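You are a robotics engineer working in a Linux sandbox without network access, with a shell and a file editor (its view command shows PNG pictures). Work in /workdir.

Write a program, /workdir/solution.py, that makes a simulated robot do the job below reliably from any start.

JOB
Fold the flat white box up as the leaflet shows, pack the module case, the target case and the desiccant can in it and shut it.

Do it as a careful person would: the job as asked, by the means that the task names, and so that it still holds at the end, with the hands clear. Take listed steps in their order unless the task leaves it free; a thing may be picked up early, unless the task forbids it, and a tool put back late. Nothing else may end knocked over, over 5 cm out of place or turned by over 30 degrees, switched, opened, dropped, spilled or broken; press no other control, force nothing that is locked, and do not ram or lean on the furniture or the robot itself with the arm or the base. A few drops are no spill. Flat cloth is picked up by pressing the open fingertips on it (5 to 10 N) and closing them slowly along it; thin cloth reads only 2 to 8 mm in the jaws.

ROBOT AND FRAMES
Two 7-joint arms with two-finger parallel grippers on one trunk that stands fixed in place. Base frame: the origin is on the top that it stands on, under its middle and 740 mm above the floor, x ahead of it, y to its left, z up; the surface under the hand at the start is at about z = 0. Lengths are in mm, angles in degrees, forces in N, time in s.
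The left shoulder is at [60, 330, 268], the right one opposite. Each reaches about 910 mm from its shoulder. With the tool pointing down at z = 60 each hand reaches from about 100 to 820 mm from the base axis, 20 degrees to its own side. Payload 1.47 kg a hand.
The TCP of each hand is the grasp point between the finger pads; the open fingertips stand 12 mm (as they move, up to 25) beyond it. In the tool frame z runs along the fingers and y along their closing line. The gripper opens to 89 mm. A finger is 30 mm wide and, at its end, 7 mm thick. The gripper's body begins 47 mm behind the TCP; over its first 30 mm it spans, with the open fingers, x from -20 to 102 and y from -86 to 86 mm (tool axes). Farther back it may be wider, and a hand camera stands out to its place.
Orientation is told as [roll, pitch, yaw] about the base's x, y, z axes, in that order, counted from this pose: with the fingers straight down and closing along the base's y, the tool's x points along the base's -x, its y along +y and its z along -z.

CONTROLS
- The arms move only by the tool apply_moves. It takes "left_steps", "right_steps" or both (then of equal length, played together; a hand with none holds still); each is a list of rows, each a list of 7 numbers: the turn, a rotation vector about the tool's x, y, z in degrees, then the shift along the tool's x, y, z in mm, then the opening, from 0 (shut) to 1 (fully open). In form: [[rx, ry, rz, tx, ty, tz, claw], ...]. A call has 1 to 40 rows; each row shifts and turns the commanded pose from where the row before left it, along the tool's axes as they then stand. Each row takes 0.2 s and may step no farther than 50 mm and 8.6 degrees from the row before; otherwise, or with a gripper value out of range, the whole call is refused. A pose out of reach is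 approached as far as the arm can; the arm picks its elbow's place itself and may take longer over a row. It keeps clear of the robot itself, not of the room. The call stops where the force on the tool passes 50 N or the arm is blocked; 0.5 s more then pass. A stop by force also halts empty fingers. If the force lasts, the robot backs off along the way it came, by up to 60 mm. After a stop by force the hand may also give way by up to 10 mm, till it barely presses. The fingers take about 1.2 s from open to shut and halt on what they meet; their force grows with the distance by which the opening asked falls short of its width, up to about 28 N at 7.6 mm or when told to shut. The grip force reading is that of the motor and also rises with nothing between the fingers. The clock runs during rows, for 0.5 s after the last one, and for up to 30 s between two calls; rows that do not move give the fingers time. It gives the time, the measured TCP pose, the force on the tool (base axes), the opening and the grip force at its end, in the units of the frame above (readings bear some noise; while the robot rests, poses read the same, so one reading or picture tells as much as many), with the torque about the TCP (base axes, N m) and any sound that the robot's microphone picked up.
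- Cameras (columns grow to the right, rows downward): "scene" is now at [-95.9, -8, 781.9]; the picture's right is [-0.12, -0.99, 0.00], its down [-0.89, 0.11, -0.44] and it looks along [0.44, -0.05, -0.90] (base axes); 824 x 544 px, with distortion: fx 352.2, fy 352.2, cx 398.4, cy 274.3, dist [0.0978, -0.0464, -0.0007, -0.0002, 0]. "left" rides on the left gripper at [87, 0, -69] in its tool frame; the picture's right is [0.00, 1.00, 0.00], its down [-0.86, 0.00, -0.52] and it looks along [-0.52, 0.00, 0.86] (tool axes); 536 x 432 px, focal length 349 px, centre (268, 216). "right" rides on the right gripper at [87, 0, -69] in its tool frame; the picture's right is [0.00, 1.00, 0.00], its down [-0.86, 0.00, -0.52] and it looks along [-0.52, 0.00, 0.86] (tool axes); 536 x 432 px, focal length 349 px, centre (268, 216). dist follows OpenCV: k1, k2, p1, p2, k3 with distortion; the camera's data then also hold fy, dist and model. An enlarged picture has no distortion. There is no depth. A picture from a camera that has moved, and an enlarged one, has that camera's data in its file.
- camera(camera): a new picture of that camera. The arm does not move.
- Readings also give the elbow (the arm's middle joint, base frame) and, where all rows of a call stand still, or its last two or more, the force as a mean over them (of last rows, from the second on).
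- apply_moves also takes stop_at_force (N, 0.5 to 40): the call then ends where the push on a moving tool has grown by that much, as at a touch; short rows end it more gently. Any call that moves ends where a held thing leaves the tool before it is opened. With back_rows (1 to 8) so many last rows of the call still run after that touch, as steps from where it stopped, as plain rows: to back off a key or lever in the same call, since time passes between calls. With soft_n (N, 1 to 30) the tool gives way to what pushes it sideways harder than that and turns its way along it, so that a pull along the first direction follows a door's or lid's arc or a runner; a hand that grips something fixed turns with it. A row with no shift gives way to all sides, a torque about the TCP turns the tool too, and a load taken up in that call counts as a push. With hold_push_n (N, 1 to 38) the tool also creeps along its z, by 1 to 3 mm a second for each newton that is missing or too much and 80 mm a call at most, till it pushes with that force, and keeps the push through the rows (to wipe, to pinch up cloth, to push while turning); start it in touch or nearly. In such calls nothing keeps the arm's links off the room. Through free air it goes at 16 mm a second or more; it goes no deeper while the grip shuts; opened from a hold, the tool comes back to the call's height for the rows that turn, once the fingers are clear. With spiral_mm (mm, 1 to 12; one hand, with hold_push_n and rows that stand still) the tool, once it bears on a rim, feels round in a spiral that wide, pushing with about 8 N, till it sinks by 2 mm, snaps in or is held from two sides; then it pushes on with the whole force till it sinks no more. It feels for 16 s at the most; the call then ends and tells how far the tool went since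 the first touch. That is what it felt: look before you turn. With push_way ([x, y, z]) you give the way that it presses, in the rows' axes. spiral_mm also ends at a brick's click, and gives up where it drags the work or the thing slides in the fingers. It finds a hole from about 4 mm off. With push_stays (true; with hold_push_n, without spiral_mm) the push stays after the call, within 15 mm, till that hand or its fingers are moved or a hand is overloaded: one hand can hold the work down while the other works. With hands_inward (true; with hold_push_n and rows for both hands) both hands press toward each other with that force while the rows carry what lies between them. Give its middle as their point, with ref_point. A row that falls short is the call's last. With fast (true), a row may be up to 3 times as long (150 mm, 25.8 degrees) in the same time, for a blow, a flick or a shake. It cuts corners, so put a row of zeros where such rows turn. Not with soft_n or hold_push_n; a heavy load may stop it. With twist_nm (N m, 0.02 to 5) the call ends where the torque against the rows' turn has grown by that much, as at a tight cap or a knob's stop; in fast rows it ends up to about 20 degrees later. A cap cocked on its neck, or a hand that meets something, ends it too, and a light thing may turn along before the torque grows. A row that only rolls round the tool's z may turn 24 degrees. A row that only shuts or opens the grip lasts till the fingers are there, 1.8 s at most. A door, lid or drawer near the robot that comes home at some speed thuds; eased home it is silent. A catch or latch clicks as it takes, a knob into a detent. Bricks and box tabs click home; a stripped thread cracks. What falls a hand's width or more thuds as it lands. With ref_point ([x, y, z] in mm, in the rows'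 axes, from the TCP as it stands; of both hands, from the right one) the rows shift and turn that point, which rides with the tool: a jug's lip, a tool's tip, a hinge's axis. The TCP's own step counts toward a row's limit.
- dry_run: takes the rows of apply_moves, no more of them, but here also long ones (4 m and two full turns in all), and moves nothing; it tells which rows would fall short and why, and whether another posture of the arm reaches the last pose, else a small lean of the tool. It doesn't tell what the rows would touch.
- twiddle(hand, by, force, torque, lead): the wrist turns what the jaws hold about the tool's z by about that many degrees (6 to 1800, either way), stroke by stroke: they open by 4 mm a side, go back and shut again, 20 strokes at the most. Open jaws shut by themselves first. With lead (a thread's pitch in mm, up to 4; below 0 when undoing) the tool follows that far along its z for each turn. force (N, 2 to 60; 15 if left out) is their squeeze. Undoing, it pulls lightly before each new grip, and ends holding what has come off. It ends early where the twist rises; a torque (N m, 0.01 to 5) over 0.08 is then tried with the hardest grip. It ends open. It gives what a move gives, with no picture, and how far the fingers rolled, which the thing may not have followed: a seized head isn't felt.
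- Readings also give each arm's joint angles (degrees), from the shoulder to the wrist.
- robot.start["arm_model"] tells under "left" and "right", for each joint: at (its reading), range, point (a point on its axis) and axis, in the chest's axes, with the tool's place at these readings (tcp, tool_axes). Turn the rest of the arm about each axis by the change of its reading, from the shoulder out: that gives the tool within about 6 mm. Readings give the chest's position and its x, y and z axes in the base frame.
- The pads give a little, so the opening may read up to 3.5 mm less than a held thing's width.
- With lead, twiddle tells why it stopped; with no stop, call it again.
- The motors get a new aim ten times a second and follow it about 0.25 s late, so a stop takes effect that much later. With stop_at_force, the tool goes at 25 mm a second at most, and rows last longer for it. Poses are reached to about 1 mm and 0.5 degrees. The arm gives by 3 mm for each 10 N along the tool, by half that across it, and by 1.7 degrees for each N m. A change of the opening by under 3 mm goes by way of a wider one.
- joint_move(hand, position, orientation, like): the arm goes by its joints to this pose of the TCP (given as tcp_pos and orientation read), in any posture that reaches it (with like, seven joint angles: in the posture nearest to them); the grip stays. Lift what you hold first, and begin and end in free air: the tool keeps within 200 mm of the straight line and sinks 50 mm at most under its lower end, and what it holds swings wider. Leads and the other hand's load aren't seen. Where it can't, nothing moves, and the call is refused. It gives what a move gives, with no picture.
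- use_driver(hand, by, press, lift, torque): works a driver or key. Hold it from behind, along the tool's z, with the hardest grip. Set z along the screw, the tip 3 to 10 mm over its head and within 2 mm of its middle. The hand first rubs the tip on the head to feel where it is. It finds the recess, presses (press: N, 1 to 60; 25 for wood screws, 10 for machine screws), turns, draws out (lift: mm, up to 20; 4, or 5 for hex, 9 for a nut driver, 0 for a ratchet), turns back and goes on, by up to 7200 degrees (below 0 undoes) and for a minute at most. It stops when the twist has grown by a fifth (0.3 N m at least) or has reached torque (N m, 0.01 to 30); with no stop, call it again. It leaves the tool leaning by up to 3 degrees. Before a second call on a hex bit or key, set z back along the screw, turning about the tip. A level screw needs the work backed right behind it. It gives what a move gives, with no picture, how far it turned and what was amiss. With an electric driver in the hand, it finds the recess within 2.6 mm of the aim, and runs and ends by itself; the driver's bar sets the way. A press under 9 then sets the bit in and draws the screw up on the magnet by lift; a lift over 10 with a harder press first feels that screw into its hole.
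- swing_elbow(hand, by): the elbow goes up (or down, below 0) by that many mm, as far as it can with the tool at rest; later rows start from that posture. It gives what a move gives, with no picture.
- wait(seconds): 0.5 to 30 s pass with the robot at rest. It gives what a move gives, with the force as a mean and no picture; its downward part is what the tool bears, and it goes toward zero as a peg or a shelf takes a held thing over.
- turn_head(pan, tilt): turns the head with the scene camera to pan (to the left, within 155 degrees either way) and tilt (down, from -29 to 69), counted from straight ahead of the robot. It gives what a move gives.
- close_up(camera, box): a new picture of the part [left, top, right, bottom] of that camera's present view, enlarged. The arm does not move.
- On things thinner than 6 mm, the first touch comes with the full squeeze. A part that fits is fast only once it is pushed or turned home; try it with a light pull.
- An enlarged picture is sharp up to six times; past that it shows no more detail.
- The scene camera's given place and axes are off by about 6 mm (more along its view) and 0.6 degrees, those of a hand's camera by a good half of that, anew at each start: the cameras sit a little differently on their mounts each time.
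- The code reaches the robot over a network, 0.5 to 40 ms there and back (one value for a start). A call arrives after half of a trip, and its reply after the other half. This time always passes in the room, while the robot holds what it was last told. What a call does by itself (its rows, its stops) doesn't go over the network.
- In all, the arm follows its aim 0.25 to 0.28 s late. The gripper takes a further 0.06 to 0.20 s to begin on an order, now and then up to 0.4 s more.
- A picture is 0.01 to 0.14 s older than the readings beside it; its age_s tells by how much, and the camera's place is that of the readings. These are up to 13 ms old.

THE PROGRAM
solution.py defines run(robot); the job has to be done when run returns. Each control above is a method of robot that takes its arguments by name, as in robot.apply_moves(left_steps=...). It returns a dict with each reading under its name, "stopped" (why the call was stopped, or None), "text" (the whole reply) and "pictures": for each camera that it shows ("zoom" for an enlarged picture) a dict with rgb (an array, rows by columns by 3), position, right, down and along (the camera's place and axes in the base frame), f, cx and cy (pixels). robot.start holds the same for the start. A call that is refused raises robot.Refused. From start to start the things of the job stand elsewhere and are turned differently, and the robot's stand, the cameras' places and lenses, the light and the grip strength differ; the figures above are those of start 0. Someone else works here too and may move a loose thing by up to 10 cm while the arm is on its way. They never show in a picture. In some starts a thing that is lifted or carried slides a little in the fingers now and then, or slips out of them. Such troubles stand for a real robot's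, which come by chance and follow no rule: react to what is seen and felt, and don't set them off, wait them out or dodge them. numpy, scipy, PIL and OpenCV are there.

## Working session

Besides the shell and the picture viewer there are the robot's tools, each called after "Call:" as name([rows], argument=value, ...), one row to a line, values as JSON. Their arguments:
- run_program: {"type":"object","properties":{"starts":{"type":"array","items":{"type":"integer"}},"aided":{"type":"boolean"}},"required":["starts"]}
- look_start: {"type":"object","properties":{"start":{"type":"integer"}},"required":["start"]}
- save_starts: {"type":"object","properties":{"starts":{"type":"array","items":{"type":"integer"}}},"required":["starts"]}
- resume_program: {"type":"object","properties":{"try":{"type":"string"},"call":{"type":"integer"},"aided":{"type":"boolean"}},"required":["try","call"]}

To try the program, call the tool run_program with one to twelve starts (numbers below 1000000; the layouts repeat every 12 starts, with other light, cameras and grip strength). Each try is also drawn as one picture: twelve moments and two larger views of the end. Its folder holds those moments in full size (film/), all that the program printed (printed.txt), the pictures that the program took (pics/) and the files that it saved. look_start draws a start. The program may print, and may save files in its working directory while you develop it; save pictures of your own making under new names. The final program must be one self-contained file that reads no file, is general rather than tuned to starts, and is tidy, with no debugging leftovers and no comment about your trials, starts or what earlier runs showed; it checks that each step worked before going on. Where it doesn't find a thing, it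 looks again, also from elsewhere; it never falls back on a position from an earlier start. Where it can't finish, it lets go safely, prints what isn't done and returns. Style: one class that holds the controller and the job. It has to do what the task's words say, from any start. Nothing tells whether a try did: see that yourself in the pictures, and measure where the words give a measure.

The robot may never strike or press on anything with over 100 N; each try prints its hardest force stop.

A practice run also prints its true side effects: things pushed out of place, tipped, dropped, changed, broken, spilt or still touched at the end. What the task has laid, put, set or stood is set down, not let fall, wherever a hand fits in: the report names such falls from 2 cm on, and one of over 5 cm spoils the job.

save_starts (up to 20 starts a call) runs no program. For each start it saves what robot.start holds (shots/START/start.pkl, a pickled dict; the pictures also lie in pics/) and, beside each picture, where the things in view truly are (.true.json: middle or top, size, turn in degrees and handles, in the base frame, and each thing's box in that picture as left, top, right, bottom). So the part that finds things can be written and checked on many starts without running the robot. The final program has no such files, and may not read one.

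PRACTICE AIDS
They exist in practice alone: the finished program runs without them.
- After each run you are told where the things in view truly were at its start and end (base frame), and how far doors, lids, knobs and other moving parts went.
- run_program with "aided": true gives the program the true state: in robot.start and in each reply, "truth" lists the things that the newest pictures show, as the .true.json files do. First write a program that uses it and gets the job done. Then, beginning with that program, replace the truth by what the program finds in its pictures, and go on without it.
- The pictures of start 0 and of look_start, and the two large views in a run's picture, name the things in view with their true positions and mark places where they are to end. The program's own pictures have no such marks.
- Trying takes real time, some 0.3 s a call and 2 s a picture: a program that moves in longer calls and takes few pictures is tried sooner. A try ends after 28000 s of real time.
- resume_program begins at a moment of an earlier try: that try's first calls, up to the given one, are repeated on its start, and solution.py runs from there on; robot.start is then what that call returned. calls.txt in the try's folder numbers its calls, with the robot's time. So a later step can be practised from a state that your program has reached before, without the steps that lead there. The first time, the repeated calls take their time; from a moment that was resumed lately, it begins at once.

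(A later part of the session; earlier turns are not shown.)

```bash
cd /workdir && ls && cat p0_head.py p1_motion.py
```

```text
__pycache__
dev.py
e1.py
e2.py
e3.py
ed.py
job.py
job_v1.py
job_v2.py
kin.py
last.sh
lg.sh
lib.py
m1.txt
m2.txt
mk.sh
mk2.sh
mock.py
mock_st.py
mont.py
mosaic.py
off.py
p0_head.py
p1_motion.py
p2_see.py
p3_fold.py
p4_rest.py
p5_pack.py
p6_shut.py
p7_run.py
pics
rect.py
res.npy
runs
see0.py
shots
solution.py
st.py
start0
t.py
t1.py
t2.py
t3.py
t4.py
t5.py
t6.py
t7.py
t8.py
t9.py
vw.py
import re
from contextlib import suppress
from itertools import product

import cv2
import numpy as np
from scipy import ndimage
from scipy.optimize import least_squares
from scipy.spatial.distance import cdist
from scipy.spatial.transform import Rotation

HANDS = ("left", "right")
TRIES = 3
DOWN = np.diag([-1.0, 1.0, -1.0])
UP = np.array([0.0, 0.0, 1.0])
OPEN = 89.0
WRIST = 247.0
TWIST = {"left": 24.0, "right": 0.0}
MAST = np.array([(45, 0, 70)] + [(0, 0, z) for z in range(0, 600, 25)])

# The fingers (mm)
PLATE = 6.1
BAR = 12.7
BAR_START = 8.0
HALF_FINGER = 15.5

# The blank (mm); a runs across it and b from its front to its lid, both from the middle of the floor
CARD = 3.2
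SIDE = 86.6
END = 81.6
WALL = 39.1
EAR = 78.3
WING = 82.5
LID = 152.8
LID_TOP = 222.2
LID_PLANE = 87.0
RIM = WALL + CARD / 2
FRONT_EDGE = [(0, -164), (30, -164), (30, -167), (65, -167), (65, -164), (81, -164), (83.5, -127.8)]
SIDE_EDGE = [(89.6, -128.2), (113.5, -128.2), (123.7, -108), (123.7, -78.3), (125.7, -78.3), (125.7, 78.3),
             (123.7, 78.3), (123.7, 104), (113.5, 124), (90, 124)]
LID_EDGE = [(90, 128.6), (95.3, 132.4), (101, 139), (106.7, 147.7), (113.3, 160.5), (113.3, 254.5), (83.7, 266),
            (82.5, 273.4), (77.5, 273.4), (66, 303.8), (0, 303.8)]
TRAY_EDGE = [(0, -83.2), (85.5, -83.2), (85.5, 78)]

# The ways of a fingertip that lifts a side and the inner wall: (out from the crease, up, push on the edge)
SIDE_LIFT = [(39.1, 2.5, 19), (38.1, 8.5, 19), (35.1, 17, 19), (30.8, 23.5, 18), (23, 27.5, 17), (13.7, 32.5, 16),
             (3.4, 35, 15)]
ROLL_LIFT = [(43, 2.5, 12), (42, 11, 12), (40, 19, 12), (37.5, 25, 12), (31, 32.5, 9.5), (23.3, 37, 8), (14.5, 39.5, 7)]

# The things to pack: their size, the size of their label or lid, and their place (a, b) in the box (mm)
THINGS = {"module case": dict(size=(104, 52, 20), face=(89.5, 37.5), home=(-38, 5)),
          "target case": dict(size=(70, 48, 22), face=(57, 34.5), home=(36, -19)),
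          "desiccant can": dict(size=(29, 29, 26), face=(29, 27.5), home=(36, 45))}

# Places (mm)
WORK = (245.0, 15.0)
LID_SHIFT = (12.0, -85.0)
PACKING = (255.0, 0.0)
ASIDE = (350.0, 370.0, 340.0)
PARK = {"left": ((320.0, 330.0, 180.0), 245), "right": ((320.0, -220.0, 180.0), 110)}
SURVEY = [(370, 150, 340, 180, -8), (370, -110, 340, 180, -8), (400, -380, 340, 180, -8), (480, -160, 340, 180, -22),
          (480, -440, 340, 180, -22), (330, -540, 340, 180, 0), (400, -250, 340, 270, 0), (400, -450, 340, 90, 0)]
CELL = 2.0
TABLE = np.dstack(np.meshgrid(np.arange(-200, 700, CELL), np.arange(-800, 600, CELL), indexing="ij"))


class Failure(Exception):
    """A step did not work and could not be put right."""


def vec(*values):
    return np.array(values, float)


def turn(axis, degrees):
    return Rotation.from_euler(axis, degrees, degrees=True).as_matrix()


def unit(degrees):
    return vec(np.cos(np.radians(degrees)), np.sin(np.radians(degrees)))


def heading(v):
    return np.degrees(np.arctan2(v[1], v[0]))


def tip_length(width):
    """How far the fingertips stand beyond the TCP at this opening."""
    return np.sqrt(55.0 ** 2 - (width / 2 - 9.0) ** 2) - 29.8


def tool(yaw, lean_a=0.0, lean_b=0.0):
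    """Axes of a tool that points down, its wrist leaning toward +a and +b by these angles."""
    return turn("y", lean_a) @ turn("x", -lean_b) @ turn("z", yaw) @ DOWN


def raised(points, z):
    """Points of the table's plane, lifted to this height."""
    return np.insert(np.asarray(points, float), 2, z, axis=-1)


def placed(points, pose):
    """Points of a thing's own plane, for the thing at this (x, y, yaw)."""
    return np.asarray(points) @ turn("z", pose[2])[:2, :2].T + pose[:2]


def along_edges(*edges):
    """Points and outward normals along these (corners, side), where side -1 mirrors the corners."""
    points, normals = [], []
    for corners, side in edges:
        for start, end in zip(np.array(corners), np.array(corners[1:])):
            length = np.linalg.norm(end - start)
            way = (end - start) / length
            for step in np.arange(3, length - 2.9, 3):
                points.append((start + step * way) * (side, 1))
                normals.append((side * way[1], -way[0]))
    return np.array(points), np.array(normals)


def both(corners):
    return (corners, 1), (corners, -1)


def cells(points):
    """The indices of the table's cells under these points."""
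    index = np.clip(np.rint((points - TABLE[0, 0]) / CELL), 0, np.array(TABLE.shape[:2]) - 1).astype(int)
    return index[..., 0], index[..., 1]


def distance_to(taken):
    """For each cell of the table, how far the nearest taken one is; below zero inside of them."""
    return CELL * (ndimage.distance_transform_edt(~taken) - ndimage.distance_transform_edt(taken))


def covered(corners):
    """The cells of the table under this polygon."""
    polygon = np.int32(np.column_stack(cells(corners)[::-1]))
    return cv2.fillPoly(np.zeros(TABLE.shape[:2], np.uint8), [polygon], 1) > 0


def rectangle(length, width):
    return np.array([(1, 1), (-1, 1), (-1, -1), (1, -1)]) * (length / 2, width / 2)


class BoxPacker:
    def __init__(self, robot):
        self.robot = robot
        self.state = robot.start
        self.models = robot.start["arm_model"]
        self.chest = vec(*robot.start["chest position"])
        self.bias = {h: np.zeros(3) for h in HANDS}
        self.mount = {h: np.zeros(6) for h in HANDS}
        self.aim = {h: self.pose(h) + (min(OPEN, self.state[h + "_width"]),) for h in HANDS}
        self.holder = self.load = None
        self.box = None
        self.flat_sides = [1, -1]
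        self.flat_front = True
        self.tray = False
        self.things = {}
        self.work = self.taken = self.leaflet = None

    # ---------------------------------------------------------------- motion

    def call(self, name, **args):
        reply = getattr(self.robot, name)(**args)
        if "left_tcp_pos" in reply:
            self.state = reply
        return reply

    def pose(self, hand):
        return self.bias[hand] + self.state[hand + "_tcp_pos"], turn("xyz", self.state[hand + "_orientation"]) @ DOWN

    def force(self, hand):
        return vec(*self.state[hand + "_force"])

    def move_both(self, paths, step=25.0, angle=8.0, laden=False, **options):
        """Leads each hand through its waypoints (place, axes, opening), in step with the other."""
        tracks = {h: [self.aim[h]] for h in paths}
        for goals in zip(*paths.values()):
            starts = [tracks[h][-1] for h in paths]
            turns = [Rotation.from_matrix(s[1].T @ g[1]).as_rotvec() for s, g in zip(starts, goals)]
            count = max(max(np.linalg.norm(g[0] - s[0]) / step, np.degrees(np.linalg.norm(t)) / angle)
                        for s, g, t in zip(starts, goals, turns))
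            count = max(1, int(np.ceil(count - 1e-6)))
            for hand, s, g, t in zip(paths, starts, goals, turns):
                tracks[hand] += [(s[0] + k * (g[0] - s[0]), s[1] @ Rotation.from_rotvec(k * t).as_matrix(),
                                  s[2] + k * (g[2] - s[2])) for k in np.arange(1, count + 1) / count]
        for first in range(0, len(next(iter(tracks.values()))) - 1, 40):
            parts = {h: track[first:first + 41] for h, track in tracks.items()}
            rows = {h + "_steps": [self.row(a, b) for a, b in zip(part, part[1:])] for h, part in parts.items()}
            reply = self.call("apply_moves", **rows, **options)
            self.aim.update({h: part[-1] for h, part in parts.items()})
            if reply["stopped"] or "as far as the arm can" in reply["text"]:
                self.settle(*paths)
                stop = re.search(r"row (\d+)(.*)", reply["stopped"] or "")
                jolt = stop and self.holder and self.holder[0] not in paths and f"({self.holder[0]} hand)" in stop[2]
                if jolt:
                    self.settle(self.holder[0])
                    self.press(self.holder[0], 0.85 * self.holder[1])
                if jolt or stop and "left the tool" in stop[2] and not laden:
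                    rest = {h: track[first + int(stop[1]):] for h, track in tracks.items()}
                    return self.move_both(rest, step, angle, **options)
                return reply["stopped"] or "the arm fell short"
        return None

    def settle(self, *hands):
        """Takes the measured pose as the one that the next rows start from."""
        self.aim.update({h: self.pose(h) + self.aim[h][2:] for h in hands})

    @staticmethod
    def row(start, goal):
        spin = Rotation.from_matrix(start[1].T @ goal[1]).as_rotvec(degrees=True)
        return [float(x) for x in (*spin, *(start[1].T @ (goal[0] - start[0])), np.clip(goal[2] / OPEN, 0, 1))]

    def move(self, hand, *waypoints, **options):
        stopped = self.move_both({hand: waypoints}, **options)
        if stopped:
            raise Failure(f"the {hand} hand was held up: {stopped}")

    def feel(self, hand, waypoint, force=2.0, step=1.0):
        """Moves toward the waypoint till the hand touches something, and tells whether it did."""
        return bool(self.move_both({hand: [waypoint]}, step, stop_at_force=force))

    def grip(self, hand, width):
        return self.move(hand, self.aim[hand][:2] + (width,))

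    def shifted(self, hand, shift):
        place, axes, width = self.aim[hand]
        return place + shift, axes, width

    def shoulder(self, hand):
        return self.chest + self.models[hand]["point"][0]

    def chain(self, hand, joints):
        """The TCP, the tool's axes, and a point and the axis of each joint, at these joint angles."""
        model = self.models[hand]
        spin, shift, points, axes = np.eye(3), self.chest, [], []
        for point, axis, angle in zip(np.array(model["point"]), np.array(model["axis"]), joints - vec(*model["at"])):
            points.append(spin @ point + shift)
            axes.append(spin @ axis)
            step = Rotation.from_rotvec(axis * angle, degrees=True).as_matrix()
            shift, spin = shift + spin @ (point - step @ point), spin @ step
        return spin @ model["tcp"] + shift, spin @ np.transpose(model["tool_axes"]), np.array(points), np.array(axes)

    def posture(self, hand, place, axes):
        """Joint angles that give this pose with the elbow upright."""
        sign, twist = np.sign(self.models[hand]["axis"][0][2]), TWIST[hand]
        joints = vec(sign * heading(place - WRIST * axes[:, 2] - self.shoulder(hand)) - twist, -10, twist, 120, 0, 70, 0)
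        joints[6] = sign * heading(self.chain(hand, joints)[1].T @ axes[:, 0])
        for _ in range(40):
            tcp, now, points, hinges = self.chain(hand, joints)
            error = np.r_[place - tcp, 300 * Rotation.from_matrix(axes @ now.T).as_rotvec()]
            jacobian = np.vstack([np.cross(hinges, tcp - points).T, 300 * hinges.T])
            jacobian[:, 2] = 0
            step = np.degrees(jacobian.T @ np.linalg.solve(jacobian @ jacobian.T + 100 * np.eye(6), error))
            joints += step * 20 / max(20, np.abs(step).max())
            if np.abs(step).max() < 0.1:
                break
        joints[6] = (joints[6] + 180) % 360 - 180
        return joints

    def body(self, hand, waypoint):
        """The elbow, and points along the middle of the arm, the hand and its camera, at this waypoint."""
        place, axes, _ = waypoint
        joints = self.chain(hand, self.posture(hand, place, axes))[2]
        spine = [joints[0] * (1, 1, 0), *joints[[0, 3, 5]],
                 *place + np.array([(0, 0, -WRIST), (0, 0, -65), (60, 0, -65)]) @ axes.T]
        return joints[3], np.linspace(spine[:-1], spine[1:], 12).reshape(-1, 3)

    def jump(self, hand, place, axes):
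        """Goes by the joints to a pose in free air, ending with the elbow upright."""
        angles = Rotation.from_matrix(axes @ DOWN).as_euler("xyz", degrees=True)
        self.call("joint_move", hand=hand, position=place.tolist(), orientation=angles.tolist(),
                  like=self.posture(hand, place, axes).tolist())
        self.settle(hand)
        if np.linalg.norm(self.aim[hand][0] - place) > 10:
            raise Failure(f"the {hand} arm could not be brought round")

    def raise_elbow(self, hand):
        """Brings the elbow back up where the moves have twisted the upper arm."""
        joints = vec(*self.state[hand + "_joint angles"])
        if abs(joints[2] - TWIST[hand]) > 20 and abs(joints[2]) > 5:
            goal = self.posture(hand, *self.pose(hand))
            now, wanted = (self.chain(hand, each)[2][3, 2] for each in (joints, goal))
            with suppress(self.robot.Refused):
                self.call("swing_elbow", hand=hand, by=float(wanted - now + 20 * (joints[2] * goal[2] <= 0)))
            self.settle(hand)

    def bearing(self, hand, waypoint):
        """A waypoint's yaw, lean and opening, the yaw counted so that the wrist's stop is never crossed."""
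        place, axes, width = waypoint
        lean = Rotation.align_vectors([axes[:, 2]], [-UP])[0]
        stop = heading(place - WRIST * axes[:, 2] - self.shoulder(hand))
        yaw = stop + (heading(-lean.inv().apply(axes[:, 0])) - stop) % 360
        return vec(yaw, *lean.as_rotvec(degrees=True) @ tool(yaw), width)

    def route(self, hand, goal, height):
        """Waypoints that lead straight to above the goal, no lower than this, and keep off the arm's own base."""
        base, ends = self.shoulder(hand)[:2], (self.aim[hand], goal)
        start, end = (vec(*(w[0][:2] - base), max(w[0][2], height), *self.bearing(hand, w)) for w in ends)
        count = int(max(np.linalg.norm((end - start)[:3]) / 34, np.linalg.norm((end - start)[3:7]) / 7.5)) + 2
        bulge = abs(heading(end) - heading(start)) * np.sin(np.linspace(0, np.pi, count))
        radii = np.minimum(np.linspace(np.hypot(*start[:2]), np.hypot(*end[:2]), count) + bulge / 2, 300)
        return [(vec(*(base + p[:2] * max(1, radius / np.hypot(*p[:2]))), p[2]),
                 tool(p[3]) @ Rotation.from_rotvec(p[4:7], degrees=True).as_matrix(), p[7])
                for p, radius in zip(np.linspace(start, end, count), radii)]

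    def travel(self, hand, goal, height=95.0, **options):
        """Goes to the goal through free air in legs, as the errors of relative steps add up."""
        route = self.route(hand, goal, height)
        legs = len(route) // 7 + 1
        for k in range(legs):
            self.move(hand, *route[k * len(route) // legs:(k + 1) * len(route) // legs], step=37, **options)
            self.settle(hand)
            self.raise_elbow(hand)
        self.move(hand, route[-1], goal, **options)

    def park(self, hand, height=130.0):
        """Brings the hand, open, to where it waits with its camera on the work place."""
        place, yaw = PARK[hand]
        if np.linalg.norm(self.aim[hand][0] - place) > 5:
            self.travel(hand, (vec(*place), tool(yaw), OPEN), height)

    def give_way(self):
        """Lifts the left hand clear of all that the right one may have to reach."""
        if self.aim["left"][0][2] < 320:
            self.park("left")
            self.travel("left", (vec(*ASIDE), tool(PARK["left"][1]), 0.0))
```

```bash
cd /workdir && cat p2_see.py
```

```text
    # ---------------------------------------------------------------- seeing

    def snapshot(self, hand):
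        """A picture from the hand's camera; "green" is above zero on the mat, "cut" on the card's brown edges."""
        picture = self.call("camera", camera=hand)["pictures"][hand]
        rgb = cv2.GaussianBlur(np.float32(picture["rgb"]), (0, 0), 0.7) + 4
        r, g, b = cv2.split(rgb)
        green = np.minimum.reduce([np.log(g * g / (r * b)) - 0.3, 2 * np.log(g / np.maximum(r, b)) - 0.16, g / 42 - 1])
        level = np.median(g[green > 0]) if (green > 0).mean() > 0.02 else 0.7 * np.median(g)
        cut = cv2.morphologyEx(np.log(r / b), cv2.MORPH_TOPHAT, np.ones((11, 11)))
        return dict(hand=hand, rgb=rgb, green=green, cut=cut, light=rgb.min(2) / level, eye=vec(*picture["position"]),
                    axes=np.column_stack([picture[key] for key in ("right", "down", "along")]),
                    f=picture["f"], centre=vec(picture["cx"], picture["cy"]) - 0.5)

    def look_from(self, x, y, z, yaw=180, lean=0, hand="right"):
        self.travel(hand, (vec(x, y, z), tool(yaw, lean), OPEN))
        return self.snapshot(hand)

    def camera(self, view):
        mount = self.mount[view["hand"]]
        return (view["eye"] + self.bias[view["hand"]] + view["axes"] @ mount[:3],
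                view["axes"] @ Rotation.from_rotvec(mount[3:], degrees=True).as_matrix())

    def project(self, view, points):
        eye, axes = self.camera(view)
        local = (points - eye) @ axes
        return view["centre"] + view["f"] * local[..., :2] / np.maximum(local[..., 2:], 1)

    def cast(self, view, pixels, z):
        """Where the rays through these pixels meet the level z."""
        eye, axes = self.camera(view)
        rays = raised((pixels - view["centre"]) / view["f"], 1) @ axes.T
        return eye[:2] + rays[:, :2] * (z - eye[2]) / np.minimum(rays[:, 2:], -0.01)

    def sample(self, view, layer, points):
        """What a layer of the view holds at these points of the room; zero outside the picture."""
        pixels = np.array(self.project(view, points), np.float32, ndmin=3)
        return cv2.remap(view[layer], pixels, None, cv2.INTER_LINEAR).squeeze()

    def outline(self):
        """Points, normals and the height of those edges of the box that stand out against the mat by now."""
        if self.tray:
            return *along_edges(*both(TRAY_EDGE)), RIM
        edges = [*both(LID_EDGE), *both(FRONT_EDGE) * self.flat_front, *[(SIDE_EDGE, s) for s in self.flat_sides]]
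        return *along_edges(*edges), CARD

    def search_box(self, views):
        """The (x, y, yaw) at which the outline has most card inside it and most mat outside."""
        points, normals, z = self.outline()
        table = raised(TABLE[::2, ::2], z)
        mat = np.any([self.sample(view, "green", table) > 0 for view in views], axis=0)
        card = np.any([self.sample(view, "light", table) > 0.9 for view in views], axis=0) & ~mat
        best = (-np.inf,)
        for yaw in range(-180, 180, 4):
            kernel = np.zeros((171, 171), np.float32)
            for out in (-20, -16, -12, -8, -4, 4, 8, 12, 16, 20):
                index = np.rint(placed(points + out * normals, (0, 0, yaw)) / (2 * CELL)).astype(int) + 85
                np.add.at(kernel, tuple(index.T), -np.sign(out))
            score = cv2.filter2D(np.float32(card) - mat, -1, kernel, borderType=cv2.BORDER_CONSTANT)
            best = max(best, (score.max(), *table.reshape(-1, 3)[score.argmax(), :2], yaw))
        return vec(*best[1:])

    def edge_pixels(self, view, pose, reach):
        """Where the view shows the outline's points, sought this far to both sides, and which it shows at all."""
        points, normals, z = self.outline()
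        steps = np.linspace(-reach, reach, 41)
        across = raised(placed(points[:, None] + steps[:, None] * normals[:, None], pose), z)
        light = self.sample(view, "light", across)
        inside, outside = (self.sample(view, "green", raised(placed(points + out * normals, pose), z)) > 0
                           for out in (-reach, reach + 3))
        seen = outside & ~inside & (light[:, 0] > 1.25 * light[:, -1])
        drop = light[:, :-2] - light[:, 2:]
        weights = np.maximum(drop - 0.6 * drop.max(1, keepdims=True), 1e-9)
        out = (weights @ steps[1:-1] / weights.sum(1))[:, None]
        return self.project(view, raised(placed(points + out * normals, pose), z))[seen], seen

    def fit_box(self, views, pose, calibrate=False):
        """Fits the outline to the views, and with it the camera's seat on the hand if asked to.

        Gives the pose and the share of the outline that was seen to agree with it."""
        points, normals, z = self.outline()
        hand = views[0]["hand"]

        def gaps(values):
            if calibrate:
                self.mount[hand] = values[3:].copy()
            corners, ways = placed(points, values[:3]), placed(normals, (0, 0, values[2]))
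            return np.concatenate([((self.cast(view, pixels, z) - corners[seen]) * ways[seen]).sum(1)
                                   for view, (pixels, seen) in zip(views, found)]
                                  + [self.mount[hand] / (4, 4, 4, 0.4, 0.4, 0.4)])

        values = np.r_[pose, self.mount[hand] if calibrate else ()]
        for reach in (14, 8, 5, 4):
            found = [self.edge_pixels(view, values[:3], reach) for view in views]
            values = least_squares(gaps, values, loss="soft_l1", f_scale=reach / 10).x
            agrees = np.abs(gaps(values)[:-6]) < 2
        agreed = np.concatenate([np.flatnonzero(seen) for _, seen in found])[agrees]
        return values[:3], len(set(agreed)) / len(points)

    def above_box(self, ahead, aside):
        """A place for a look, so far from the middle of the box, that is clear of the mast and the leaflet."""
        return np.clip(placed((0, 0 if self.tray else 60), self.box) + (ahead, aside), (230, -130), (330, 210))

    def locate(self):
        """Finds the box anew, from above where it last was or else from elsewhere, and gives that view."""
        if self.box[1] > 60:
            self.give_way()
        for elsewhere in SURVEY[:3]:
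            spot = self.above_box(55, 0)
            view = self.look_from(*spot, 300)
            pose, share = self.fit_box([view], self.search_box([view]))
            self.note(f"located {pose} {share:.2f}")
            if share < 0.5:
                self.give_way()
                pose = self.search_box([view, self.look_from(*elsewhere)])
            self.box = pose
            if share >= 0.5 and np.linalg.norm(self.above_box(55, 0) - spot) < 30:
                return view
            self.give_way()
        raise Failure("the box was not found")

    def calibrate(self, hand, views):
        """Finds how the hand's camera sits from these and more views of the blank, and gives the blank's pose."""
        for ahead, aside, yaw in ((20, 60, 270), (55, 40, 180), (55, -90, 180), (20, -70, 100)):
            views.append(self.look_from(*self.above_box(ahead, aside), 210, yaw, hand=hand))
        pose, share = self.fit_box(views, self.box, calibrate=True)
        self.note(f"calibrated {hand} {pose} {share:.2f} {self.mount[hand]}")
        if share < 0.6 or np.abs(self.mount[hand]).max() > 20:
            self.mount[hand] = np.zeros(6)
            raise Failure(f"the {hand} camera's views of the blank do not agree")
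        return pose

    def check_in_place(self):
        """Makes sure that no camera sees the mat where the box is meant to be."""
        points, normals, z = self.outline()
        inside = raised(placed(points - 5 * normals, self.box), z)
        for hand in HANDS:
            if self.mount[hand].any() and (self.sample(self.snapshot(hand), "green", inside) > 0).sum() > 8:
                raise Failure("the box has shifted")

    def shows_mat(self, view, start, end):
        """Whether the view has the mat behind this line of the box's frame."""
        points = np.linspace(start, end, 15) @ self.axes.T + (*self.box[:2], 0)
        return np.mean(self.sample(view, "green", points) > 0) > 0.6

    def spot(self, view, name, floor=0.0):
        """The (x, y, yaw) of the thing, if the view shows all of its label or lid."""
        height, face = floor + THINGS[name]["size"][2], THINGS[name]["face"]
        r, g, b = cv2.split(view["rgb"])
        can = name == "desiccant can"
        mask = (r > 1.45 * g) & (g > b) if can else (view["light"] > 0.85) & (b < 1.15 * r) & (view["green"] < 0)
        for contour in cv2.findContours(np.uint8(mask), cv2.RETR_LIST, cv2.CHAIN_APPROX_NONE)[0]:
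            if cv2.contourArea(contour, oriented=True) > -100:
                continue
            points = np.float32(self.cast(view, contour[:, 0], height))
            middle, size, yaw = cv2.minAreaRect(points)
            if not np.allclose(sorted(size, reverse=True), face, rtol=0.05, atol=2.5):
                continue
            pose = vec(*middle, yaw + 90 * (size[0] < size[1]))
            corners = placed(rectangle(face[0] + 7, face[1] + 7), pose)
            border = raised(np.linspace(corners, np.roll(corners, 1, axis=0), 8), height)
            red, _, blue = np.median(self.sample(view, "rgb", border), axis=(0, 1))
            dark = np.median(self.sample(view, "light", border)) < 0.5
            filled = cv2.contourArea(cv2.convexHull(points)) / np.prod(size)
            if 0.74 < filled < 0.87 if can else filled > 0.92 and (dark if name == "module case" else blue > 1.25 * red):
                return pose
        return None

    def spot_in(self, views, name):
        """The thing's pose in the nearest of the views that show it."""
        found = [(view, self.spot(view, name)) for view in views]
        found = [(np.linalg.norm(pose[:2] - view["eye"][:2]), *pose) for view, pose in found if pose is not None]
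        return vec(*min(found)[1:]) if found else None

    def footprint(self, name, margin=0.0):
        length, width, _ = THINGS[name]["size"]
        return covered(placed(rectangle(length + 2 * margin, width + 2 * margin), self.things[name]))

    def chart(self, views):
        """Notes which cells of the table are taken by the leaflet and by whatever else has to stay as it is."""
        mat, thin = np.zeros((2, *TABLE.shape[:2]), bool)
        for view in views:
            dark = view["light"] < 0.72 * cv2.morphologyEx(view["light"], cv2.MORPH_CLOSE, np.ones((9, 9)))
            amid_mat = cv2.blur(np.float32(view["green"] > 0), (21, 21)) > 0.7
            view["thin"] = cv2.dilate(np.float32(dark & amid_mat), None)
            mat |= self.sample(view, "green", raised(TABLE, 0)) > 0.05
            thin |= self.sample(view, "thin", raised(TABLE, 1)) > 0.5
        x, y = TABLE.transpose(2, 0, 1)
        mat = ndimage.binary_opening(mat, iterations=2)
        half = np.array(FRONT_EDGE + SIDE_EDGE + LID_EDGE)
        blank = distance_to(covered(placed(np.vstack([half, half[::-1] * (-1, 1)]), self.box))) < 12
        loose = np.any([blank] + [self.footprint(name, 20) for name in self.things], axis=0)
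        self.taken = (thin | ~mat) & ~loose & (x > 150) & ((y < 300) | (x > 330))
        on_mat = covered(cv2.convexHull(np.float32(TABLE[mat]))[:, 0])
        self.leaflet = distance_to(distance_to(distance_to(self.taken & on_mat) < -50) < 60)

    def room(self, but=None):
        """For each cell of the table, how far it is from all that lies there but the box and this thing."""
        return distance_to(np.any([self.taken] + [self.footprint(n) for n in self.things if n != but], axis=0))

    def survey(self):
        """Looks the table over for the blank, the three things and the free room."""
        for hand, place, axes in (("left", ASIDE, tool(PARK["left"][1])), ("right", (400, -380, 340), tool(180))):
            self.move(hand, self.shifted(hand, UP * max(0, 330 - self.aim[hand][0][2]))[:2] + (0.0,))
            self.jump(hand, vec(*place), axes)
        views = [self.look_from(*spot) for spot in SURVEY[4::-1]]
        self.box, _ = self.fit_box(views, self.search_box(views))
        self.box = self.calibrate("right", views)
        for spot in SURVEY[5:]:
            if any(self.spot_in(views, name) is None for name in THINGS):
                views.append(self.look_from(*spot))
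        self.things = {name: self.spot_in(views, name) for name in THINGS}
        for name, pose in self.things.items():
            if pose is None:
                raise Failure(f"the {name} was not found")
        self.chart(views)
```

```bash
cd /workdir && cat p3_fold.py
```

```text
    # ---------------------------------------------------------------- the box's frame

    @property
    def axes(self):
        return turn("z", self.box[2])

    def at(self, a, b, z, axes, width=0.0, point=(0.0, 0.0)):
        """The waypoint that puts this point of the fingertips' plane at (a, b, z) of the box."""
        place = vec(a, b, z) - axes @ vec(*point, tip_length(width))
        return vec(*self.box[:2], 0) + self.axes @ place, self.axes @ axes, width

    def where(self, hand):
        """Where the middle between the fingertips is now, in the box's frame."""
        place, axes = self.pose(hand)
        return (place + axes[:, 2] * tip_length(self.state[hand + "_width"]) - vec(*self.box[:2], 0)) @ self.axes

    def pin(self, hand, a, b, axes, push, height=85.0):
        """Holds the box's floor down with shut fingers."""
        self.travel(hand, self.at(a, b, height - 30, axes), height)
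        self.check_in_place()
        self.move(hand, self.at(a, b, CARD + 12, axes), step=15)
        self.move(hand, self.at(a, b, CARD + 3, axes), step=5)
        self.press(hand, push)
        self.check_in_place()

    def press(self, hand, push):
        """Builds up a lasting push straight down, by and by, with no strain to the sides."""
        lasting = dict(push_stays=True, push_way=(-self.aim[hand][1][2]).tolist())
        self.move(hand, *[self.aim[hand]] * 3, hold_push_n=min(push, 12), **lasting)
        for force in np.arange(push, 13, -4.5)[::-1].tolist():
            shift = 0.35 * self.force(hand) * (1, 1, 0)
            self.move(hand, *[self.shifted(hand, k * shift) for k in (0.5, 1, 1, 1)], hold_push_n=force, **lasting)
        self.note("pin", hand)
        self.holder = hand, push
        if self.force(hand)[2] < 0.6 * push - 1:
            raise Failure("the box could not be held down")

    def unpin(self, hand):
        self.holder = None
        self.move(hand, self.shifted(hand, 18 * UP), step=9)
        self.settle(hand)

    # ---------------------------------------------------------------- folding flat panels

    def edge_spot(self, crease, outward, yaw):
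        """A function (out, z) that gives the waypoint with a finger's back that far out from the crease."""
        def spot(out, z):
            return self.at(*(crease + (out + PLATE) * outward), z, tool(yaw))
        return spot

    def meet_edge(self, hand, spot, reach, push):
        """Slides a finger over the mat to a panel's edge and presses on that.

        Gives how much farther out than expected the edge is, and how far the arm gives for each newton."""
        outward = spot(1, 0)[0] - spot(0, 0)[0]
        self.move(hand, spot(reach + 7, 20), spot(reach + 7, 6), step=8)
        self.move(hand, spot(reach + 7, 0), step=3)
        out = reach - 4
        self.move(hand, spot(reach + 7, 0), spot(out, 0), step=1.2, hold_push_n=2)
        self.note("edge", hand)
        if self.where(hand)[2] > 2:
            raise Failure("the finger did not get down beside the panel")
        for _ in range(4):
            self.move(hand, *[spot(out, 2.5)] * 4)
            (place, axes), aim = self.pose(hand), self.aim[hand]
            force = self.force(hand) @ outward
            given = (place - aim[0] + tip_length(0) * (axes - aim[1])[:, 2]) @ outward
            give = np.clip(given / max(force, 1), 0.25, 0.8)
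            self.note(f"squeeze {out - reach:.1f} {given:.1f} {force:.1f}", hand)
            out -= np.clip(give * (push - force), -8, 8)
            if abs(push - force) < 2:
                break
        return out + give * push - reach, give

    def lift_panel(self, hand, spot, path):
        """Takes a flat panel up by friction on its edge, through these (out, z, push)."""
        outward, (reach, _, push) = spot(1, 0)[0] - spot(0, 0)[0], path[0]
        self.travel(hand, spot(reach + 7, 20), 75)
        for harder in (1.0, 1.1, 1.2):
            offset, give = self.meet_edge(hand, spot, reach, harder * push)
            arc = [spot(out + offset - give * harder * force, z) for out, z, force in path]
            self.move(hand, *arc[:4], step=3)
            self.note("lifted", hand)
            bent = self.force(hand) @ outward > 2
            if bent:
                self.move(hand, *arc[4:], step=3)
                self.note("on", hand)
            self.move(hand, spot(reach + 8, 0.8 * reach), step=8)
            self.settle(hand)
            self.note("rest")
            if bent:
                return
        raise Failure("a panel would not come up")

    @staticmethod
    def on_panel(angle, reach, margin=6.0):
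        """Where the fingertip has to be (out from the crease, up from it) for its back to bend a panel so far."""
        along, normal = unit(angle), unit(angle - 90)
        step = vec(BAR - PLATE, -BAR_START)
        if angle < 90:
            place = reach * along + step - (0, margin)
        else:
            place = (reach - margin) * along + step + normal * max(0.0, -normal @ step)
        return place + normal * (CARD / 2 - vec(3.0, 1.5))

    def push_over(self, hand, spot, top, dwell):
        """Bends a wall that already stands off the table on to this angle, and keeps it there a while."""
        self.move(hand, spot(WALL + 8, 20), spot(WALL + 6, 1.5), step=10)
        arc = [self.on_panel(angle, WALL) for angle in np.linspace(20, top, 9)]
        arc = [spot(out, max(1.0, z + CARD / 2)) for out, z in arc]
        self.move(hand, *arc, step=4)
        self.note("bent", hand)
        self.call("wait", seconds=dwell)
        self.move(hand, *arc[:2:-1], step=6)
        self.note("after", hand)

    # ---------------------------------------------------------------- the sides and their ears

    def stance(self, sides):
        """Chooses which of the sides to raise, the hands' roles and their places, for the most room all round."""
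        room, choices = self.room(), []
        for side, (hand, holder), b in product(sides, (HANDS, HANDS[::-1]), (-58, -30, 0, 30, 58)):
            for yaw in (90, 270):
                spot = self.edge_spot(vec(side * SIDE, b), vec(side, 0), yaw)
                ends = [self.margin(hand, spot(out, 35)) for out in (-20, WALL + 7)]
                lifter = np.vstack([body for _, body in ends])
                gap = min(ends[0][0], ends[1][0], 3 * room[cells(spot(WALL + 7 + BAR, 0)[0][:2])] + 15)
                for pin_yaw, lean in product((0, 90, 180, 270), (-20, -10, 0, 10, 20)) if gap > -20 else ():
                    pin = -64 * side, b, tool(pin_yaw, -5 * side, lean)
                    margin, body = self.margin(holder, self.at(*pin[:2], 35, pin[2]))
                    score = min(gap, margin, cdist(body, lifter).min() - 110, 30) - 0.2 * abs(lean) - 0.02 * abs(b)
                    choices.append((score, side, hand, spot, holder, pin, (yaw, pin_yaw, lean, b, gap, margin)))
        if not choices:
            raise Failure("there is no room to get at the sides")
        best = max(choices, key=lambda choice: choice[0])
        self.note(f"stance {best[0]:.0f} side {best[1]} lifter {best[2]} {np.array(best[6])}")
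        return best[1:6]

    def margin(self, hand, waypoint):
        """How much room the arm has to spare at this waypoint, and points along it."""
        place, axes, _ = waypoint
        elbow, body = self.body(hand, waypoint)
        wrist = place - WRIST * axes[:, 2] - self.shoulder(hand)
        from_stop = 180 - abs(self.bearing(hand, waypoint)[0] - heading(wrist) - 180)
        lens = place + axes @ (102, 0, -62)
        return min(440 - elbow[1], np.hypot(*wrist[:2]) - 220, cdist(body, MAST).min() - 75, 2 * from_stop - 15,
                   self.leaflet[cells(lens[:2])] + 0.4 * lens[2]), body

    def raise_side(self, sides):
        side, hand, spot, holder, pin = self.stance(sides)
        height = 45 if len(self.flat_sides) == 2 else 75
        for each in HANDS[::-1]:
            self.park(each)
        if spot(0, 0)[0][0] < self.box[0]:
            self.travel(hand, spot(WALL + 7, 35), height)
        self.pin(holder, *pin, 30, height)
        if side in self.flat_sides:
            self.lift_panel(hand, spot, SIDE_LIFT)
            self.flat_sides.remove(side)
        self.push_over(hand, spot, 141, 10)
        self.unpin(holder)
        for each in sorted(HANDS, key=lambda h: -self.aim[h][0][0]):
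            self.park(each, height if each == holder else 75)

    def plan_slide(self, wrist):
        """Poses that lead the blank to the work place past all else, with room for the wrist over this point of it."""
        places = np.reshape(np.meshgrid(np.arange(80, 330, 10), np.arange(-200, 300, 10)), (2, -1)).T
        points = along_edges(*both(FRONT_EDGE + SIDE_EDGE + LID_EDGE))[0][::2]
        points[:, 0] = np.clip(points[:, 0], *[side * (130 if side in self.flat_sides else 100) for side in (-1, 1)])
        sheet = np.reshape(np.meshgrid(np.arange(-100, 101, 25), np.arange(-150, 301, 25)), (2, -1)).T
        room, feet = self.room(), [(0, 0)] + [self.shoulder(hand)[:2] for hand in HANDS]
        foot_room = cdist(TABLE.reshape(-1, 2), feet).min(1).reshape(room.shape)
        yaw = (self.box[2] + 90) % 360 - 90
        yaws = np.linspace(yaw, 0, int(max(abs(yaw) / 5, np.linalg.norm(self.box[:2] - self.work[:2]) / 15)) + 3)
        hops, cost, back = cdist(places, places) ** 2, np.sum((places - self.box[:2]) ** 2, axis=1), []
        for yaw in yaws[1:-1]:
            under, hold = cells(places[:, None] + placed(points, (0, 0, yaw))), places + placed(wrist, (0, 0, yaw))
            off_mast, _, off_base = cdist(feet, hold)
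            lacks = [14 - room[under].min(1), 105 - off_mast, 85 - hold[:, 0], 250 - off_base]
            overlap = np.maximum(0, 55 - foot_room[cells(places[:, None] + placed(sheet, (0, 0, yaw)))]).sum(1)
            options = cost + 100 * np.sum(np.maximum(0, lacks) ** 2, axis=0) + 10 * overlap + hops
            back.append(options.argmin(1))
            cost = options.min(1)
        index, path = cdist(places, [self.work[:2]]).argmin(), [self.work[:2]]
        for choice in back[::-1]:
            index = choice[index]
            path.append(places[index])
        path = np.array(path + [self.box[:2]])[::-1]
        path[1:-1] = (path[:-2] + 2 * path[1:-1] + path[2:]) / 4
        return np.column_stack([path, yaws])

    def carry(self):
        """Takes the blank by a standing side and brings it toward the work place, as far as one grip allows."""
        hand = "right"
        side = max({1, -1} - set(self.flat_sides), key=lambda s: s * self.axes[0, 0])
        a, b, lean = side * (SIDE + 2.5), 40, 10 * side
        path = self.plan_slide((a + 4.7 * lean, b))
        path, yaw = (path, 270) if path[0, 2] < 110 else (path[path[:, 2] > 15], 90)
        axes, lifted = tool(yaw, lean), turn("x", 2) @ tool(yaw, lean)
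        self.travel(hand, self.at(a + 3 * side, b, 52, axes, 40))
        self.check_in_place()
        if self.feel(hand, self.at(a, b, 18, axes, 40), force=5, step=5):
            raise Failure("the fingers did not go over the side")
        self.move(hand, self.at(a, b, 14, axes))
        self.pinch(hand, CARD, "the side")
        self.move(hand, self.at(a, b, 31, lifted), step=6)
        waypoints = []
        for self.box in path:
            waypoints.append(self.at(a, b, 31, lifted))
        for leg in np.array_split(np.arange(len(path)), len(path) // 10 + 1):
            self.move(hand, *[waypoints[k] for k in leg], step=10, angle=3, laden=True)
            self.settle(hand)
            self.note("carried", hand)
        self.move(hand, self.at(a, b, 14, axes), step=6)
        self.grip(hand, 30)
        self.move(hand, self.shifted(hand, 50 * UP))

    def pinch(self, hand, thickness, what, within=3.0):
        """Shuts the fingers and makes sure that they hold something of this thickness."""
        self.grip(hand, 0)
        self.note("pinched " + what, hand)
        if not max(1.0, thickness - within) < self.state[hand + "_width"] < thickness + within:
            raise Failure(f"{what} is not between the fingers")

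    def astray(self):
        return np.linalg.norm(self.box[:2] - self.work[:2]) > 8 or abs(heading(self.axes[:, 0])) > 3

    def bring_in(self):
        """Sees to it that the blank lies square at the work place, and gives a view of it there."""
        for _ in range(5):
            view = self.locate()
            if not self.astray():
                return view
            self.carry()
        raise Failure("the blank could not be brought to the work place")

    def side_stands(self, view, side):
        a, z = WALL * unit(58) + (SIDE, CARD / 2)
        return self.shows_mat(view, (side * a, -60, z), (side * a, 60, z))

    def match_hands(self):
        """Has the left hand look at the blank too, so that both hands agree on where it is."""
        for hand in HANDS[::-1]:
            self.park(hand)
        shift = placed((0, 60), self.box) - placed((0, 60), self.calibrate("left", []))
        if np.linalg.norm(shift) > 7:
            self.mount["left"] = np.zeros(6)
            raise Failure("the hands do not agree on where the blank is")
        self.bias["left"][:2] += shift
        self.settle("left")

    def fold_sides(self):
        if len(self.flat_sides) == 2:
            self.raise_side(self.flat_sides)
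        for _ in range(4):
            view = self.bring_in()
            if not self.mount["left"].any():
                self.match_hands()
            low = self.flat_sides or [side for side in (1, -1) if not self.side_stands(view, side)]
            if not low:
                return
            self.raise_side(low)
        raise Failure("the sides do not stay up")

    def ear_angle(self, view, side, end):
        """How far the ear is folded in, by where its cut edge shows; 0 if that is not seen."""
        angles = np.arange(0, 130, 2)
        cos, sin = unit(angles[:, None])
        out, up = np.array([(10, 15, 20, 25, 30, 35, 40), (37, 37, 37, 37, 35.5, 33.5, 31)])
        a, z = np.tensordot(np.column_stack([unit(80), unit(170)]), np.broadcast_arrays(up, out * sin), 1)
        points = np.dstack([side * (a + SIDE), end * (EAR + out * cos), z + CARD / 2])
        scores = self.sample(view, "cut", points @ self.axes.T + (*self.box[:2], 0)).mean(1)
        self.note(f"angle {angles[scores.argmax()]} {scores.max():.2f} {np.median(scores):.2f}")
        return angles[scores.argmax()] if scores.max() > 0.06 else 0

    def fold_ear(self, hand, side, end):
        path = []
        for angle, lean in np.linspace((-30, 9), (146, 0), 10):
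            axes = tool(180 + 80 * end) if side > 0 else tool(180 + 45 * end, lean / 3, -lean * end)
            along, normal = vec(-side, end) * unit(90 - angle), vec(side, end) * unit(angle)
            reach = max(np.array([(HALF_FINGER, PLATE), (8, BAR)]) @ np.abs(normal @ axes[:2, :2]))
            place = vec(side * (SIDE + 2), end * EAR) + 32 * along + (reach + CARD / 2 - 1) * normal
            path.append(self.at(*place, 16, axes))
        self.travel(hand, path[0], 76)
        self.move(hand, *path, step=5)
        self.note("ear", hand)
        self.call("wait", seconds=5)
        self.move(hand, *path[:3:-1], step=8)

    def fold_ears(self, end):
        """Folds both ears in at the back (end 1) or at the front (end -1)."""
        hand, holder = HANDS[::end]
        self.hold_blank(holder, 16)
        unfolded = (-1, 1)
        for _ in range(3):
            for side in unfolded:
                self.fold_ear(hand, side, end)
            view = self.look_from(*placed((50, 95 * end), self.box), 190, hand=hand)
            pose, share = self.fit_box([view], self.box)
            self.note(f"refit {pose - self.box} {share:.2f}")
            if share < 0.15:
                raise Failure("the box has shifted")
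            self.box = pose
            unfolded = [side for side in (-1, 1) if self.ear_angle(view, side, end) < 65]
            if not unfolded:
                return
        raise Failure("the ears do not stay in")

    def hold_blank(self, hand, push):
        """Has this hand hold the blank down from its own end, while the other one waits."""
        end = 1 if hand == "left" else -1
        if self.holder and self.holder[0] == hand:
            if self.holder[1] < 0.7 * push:
                self.press(hand, push)
            return
        if self.holder:
            self.unpin(self.holder[0])
        elif self.astray():
            self.bring_in()
        self.park(HANDS[::end][1], 80)
        self.pin(hand, self.off_middle(), 25 * end, tool(180, 0, 19 * end), push)
```

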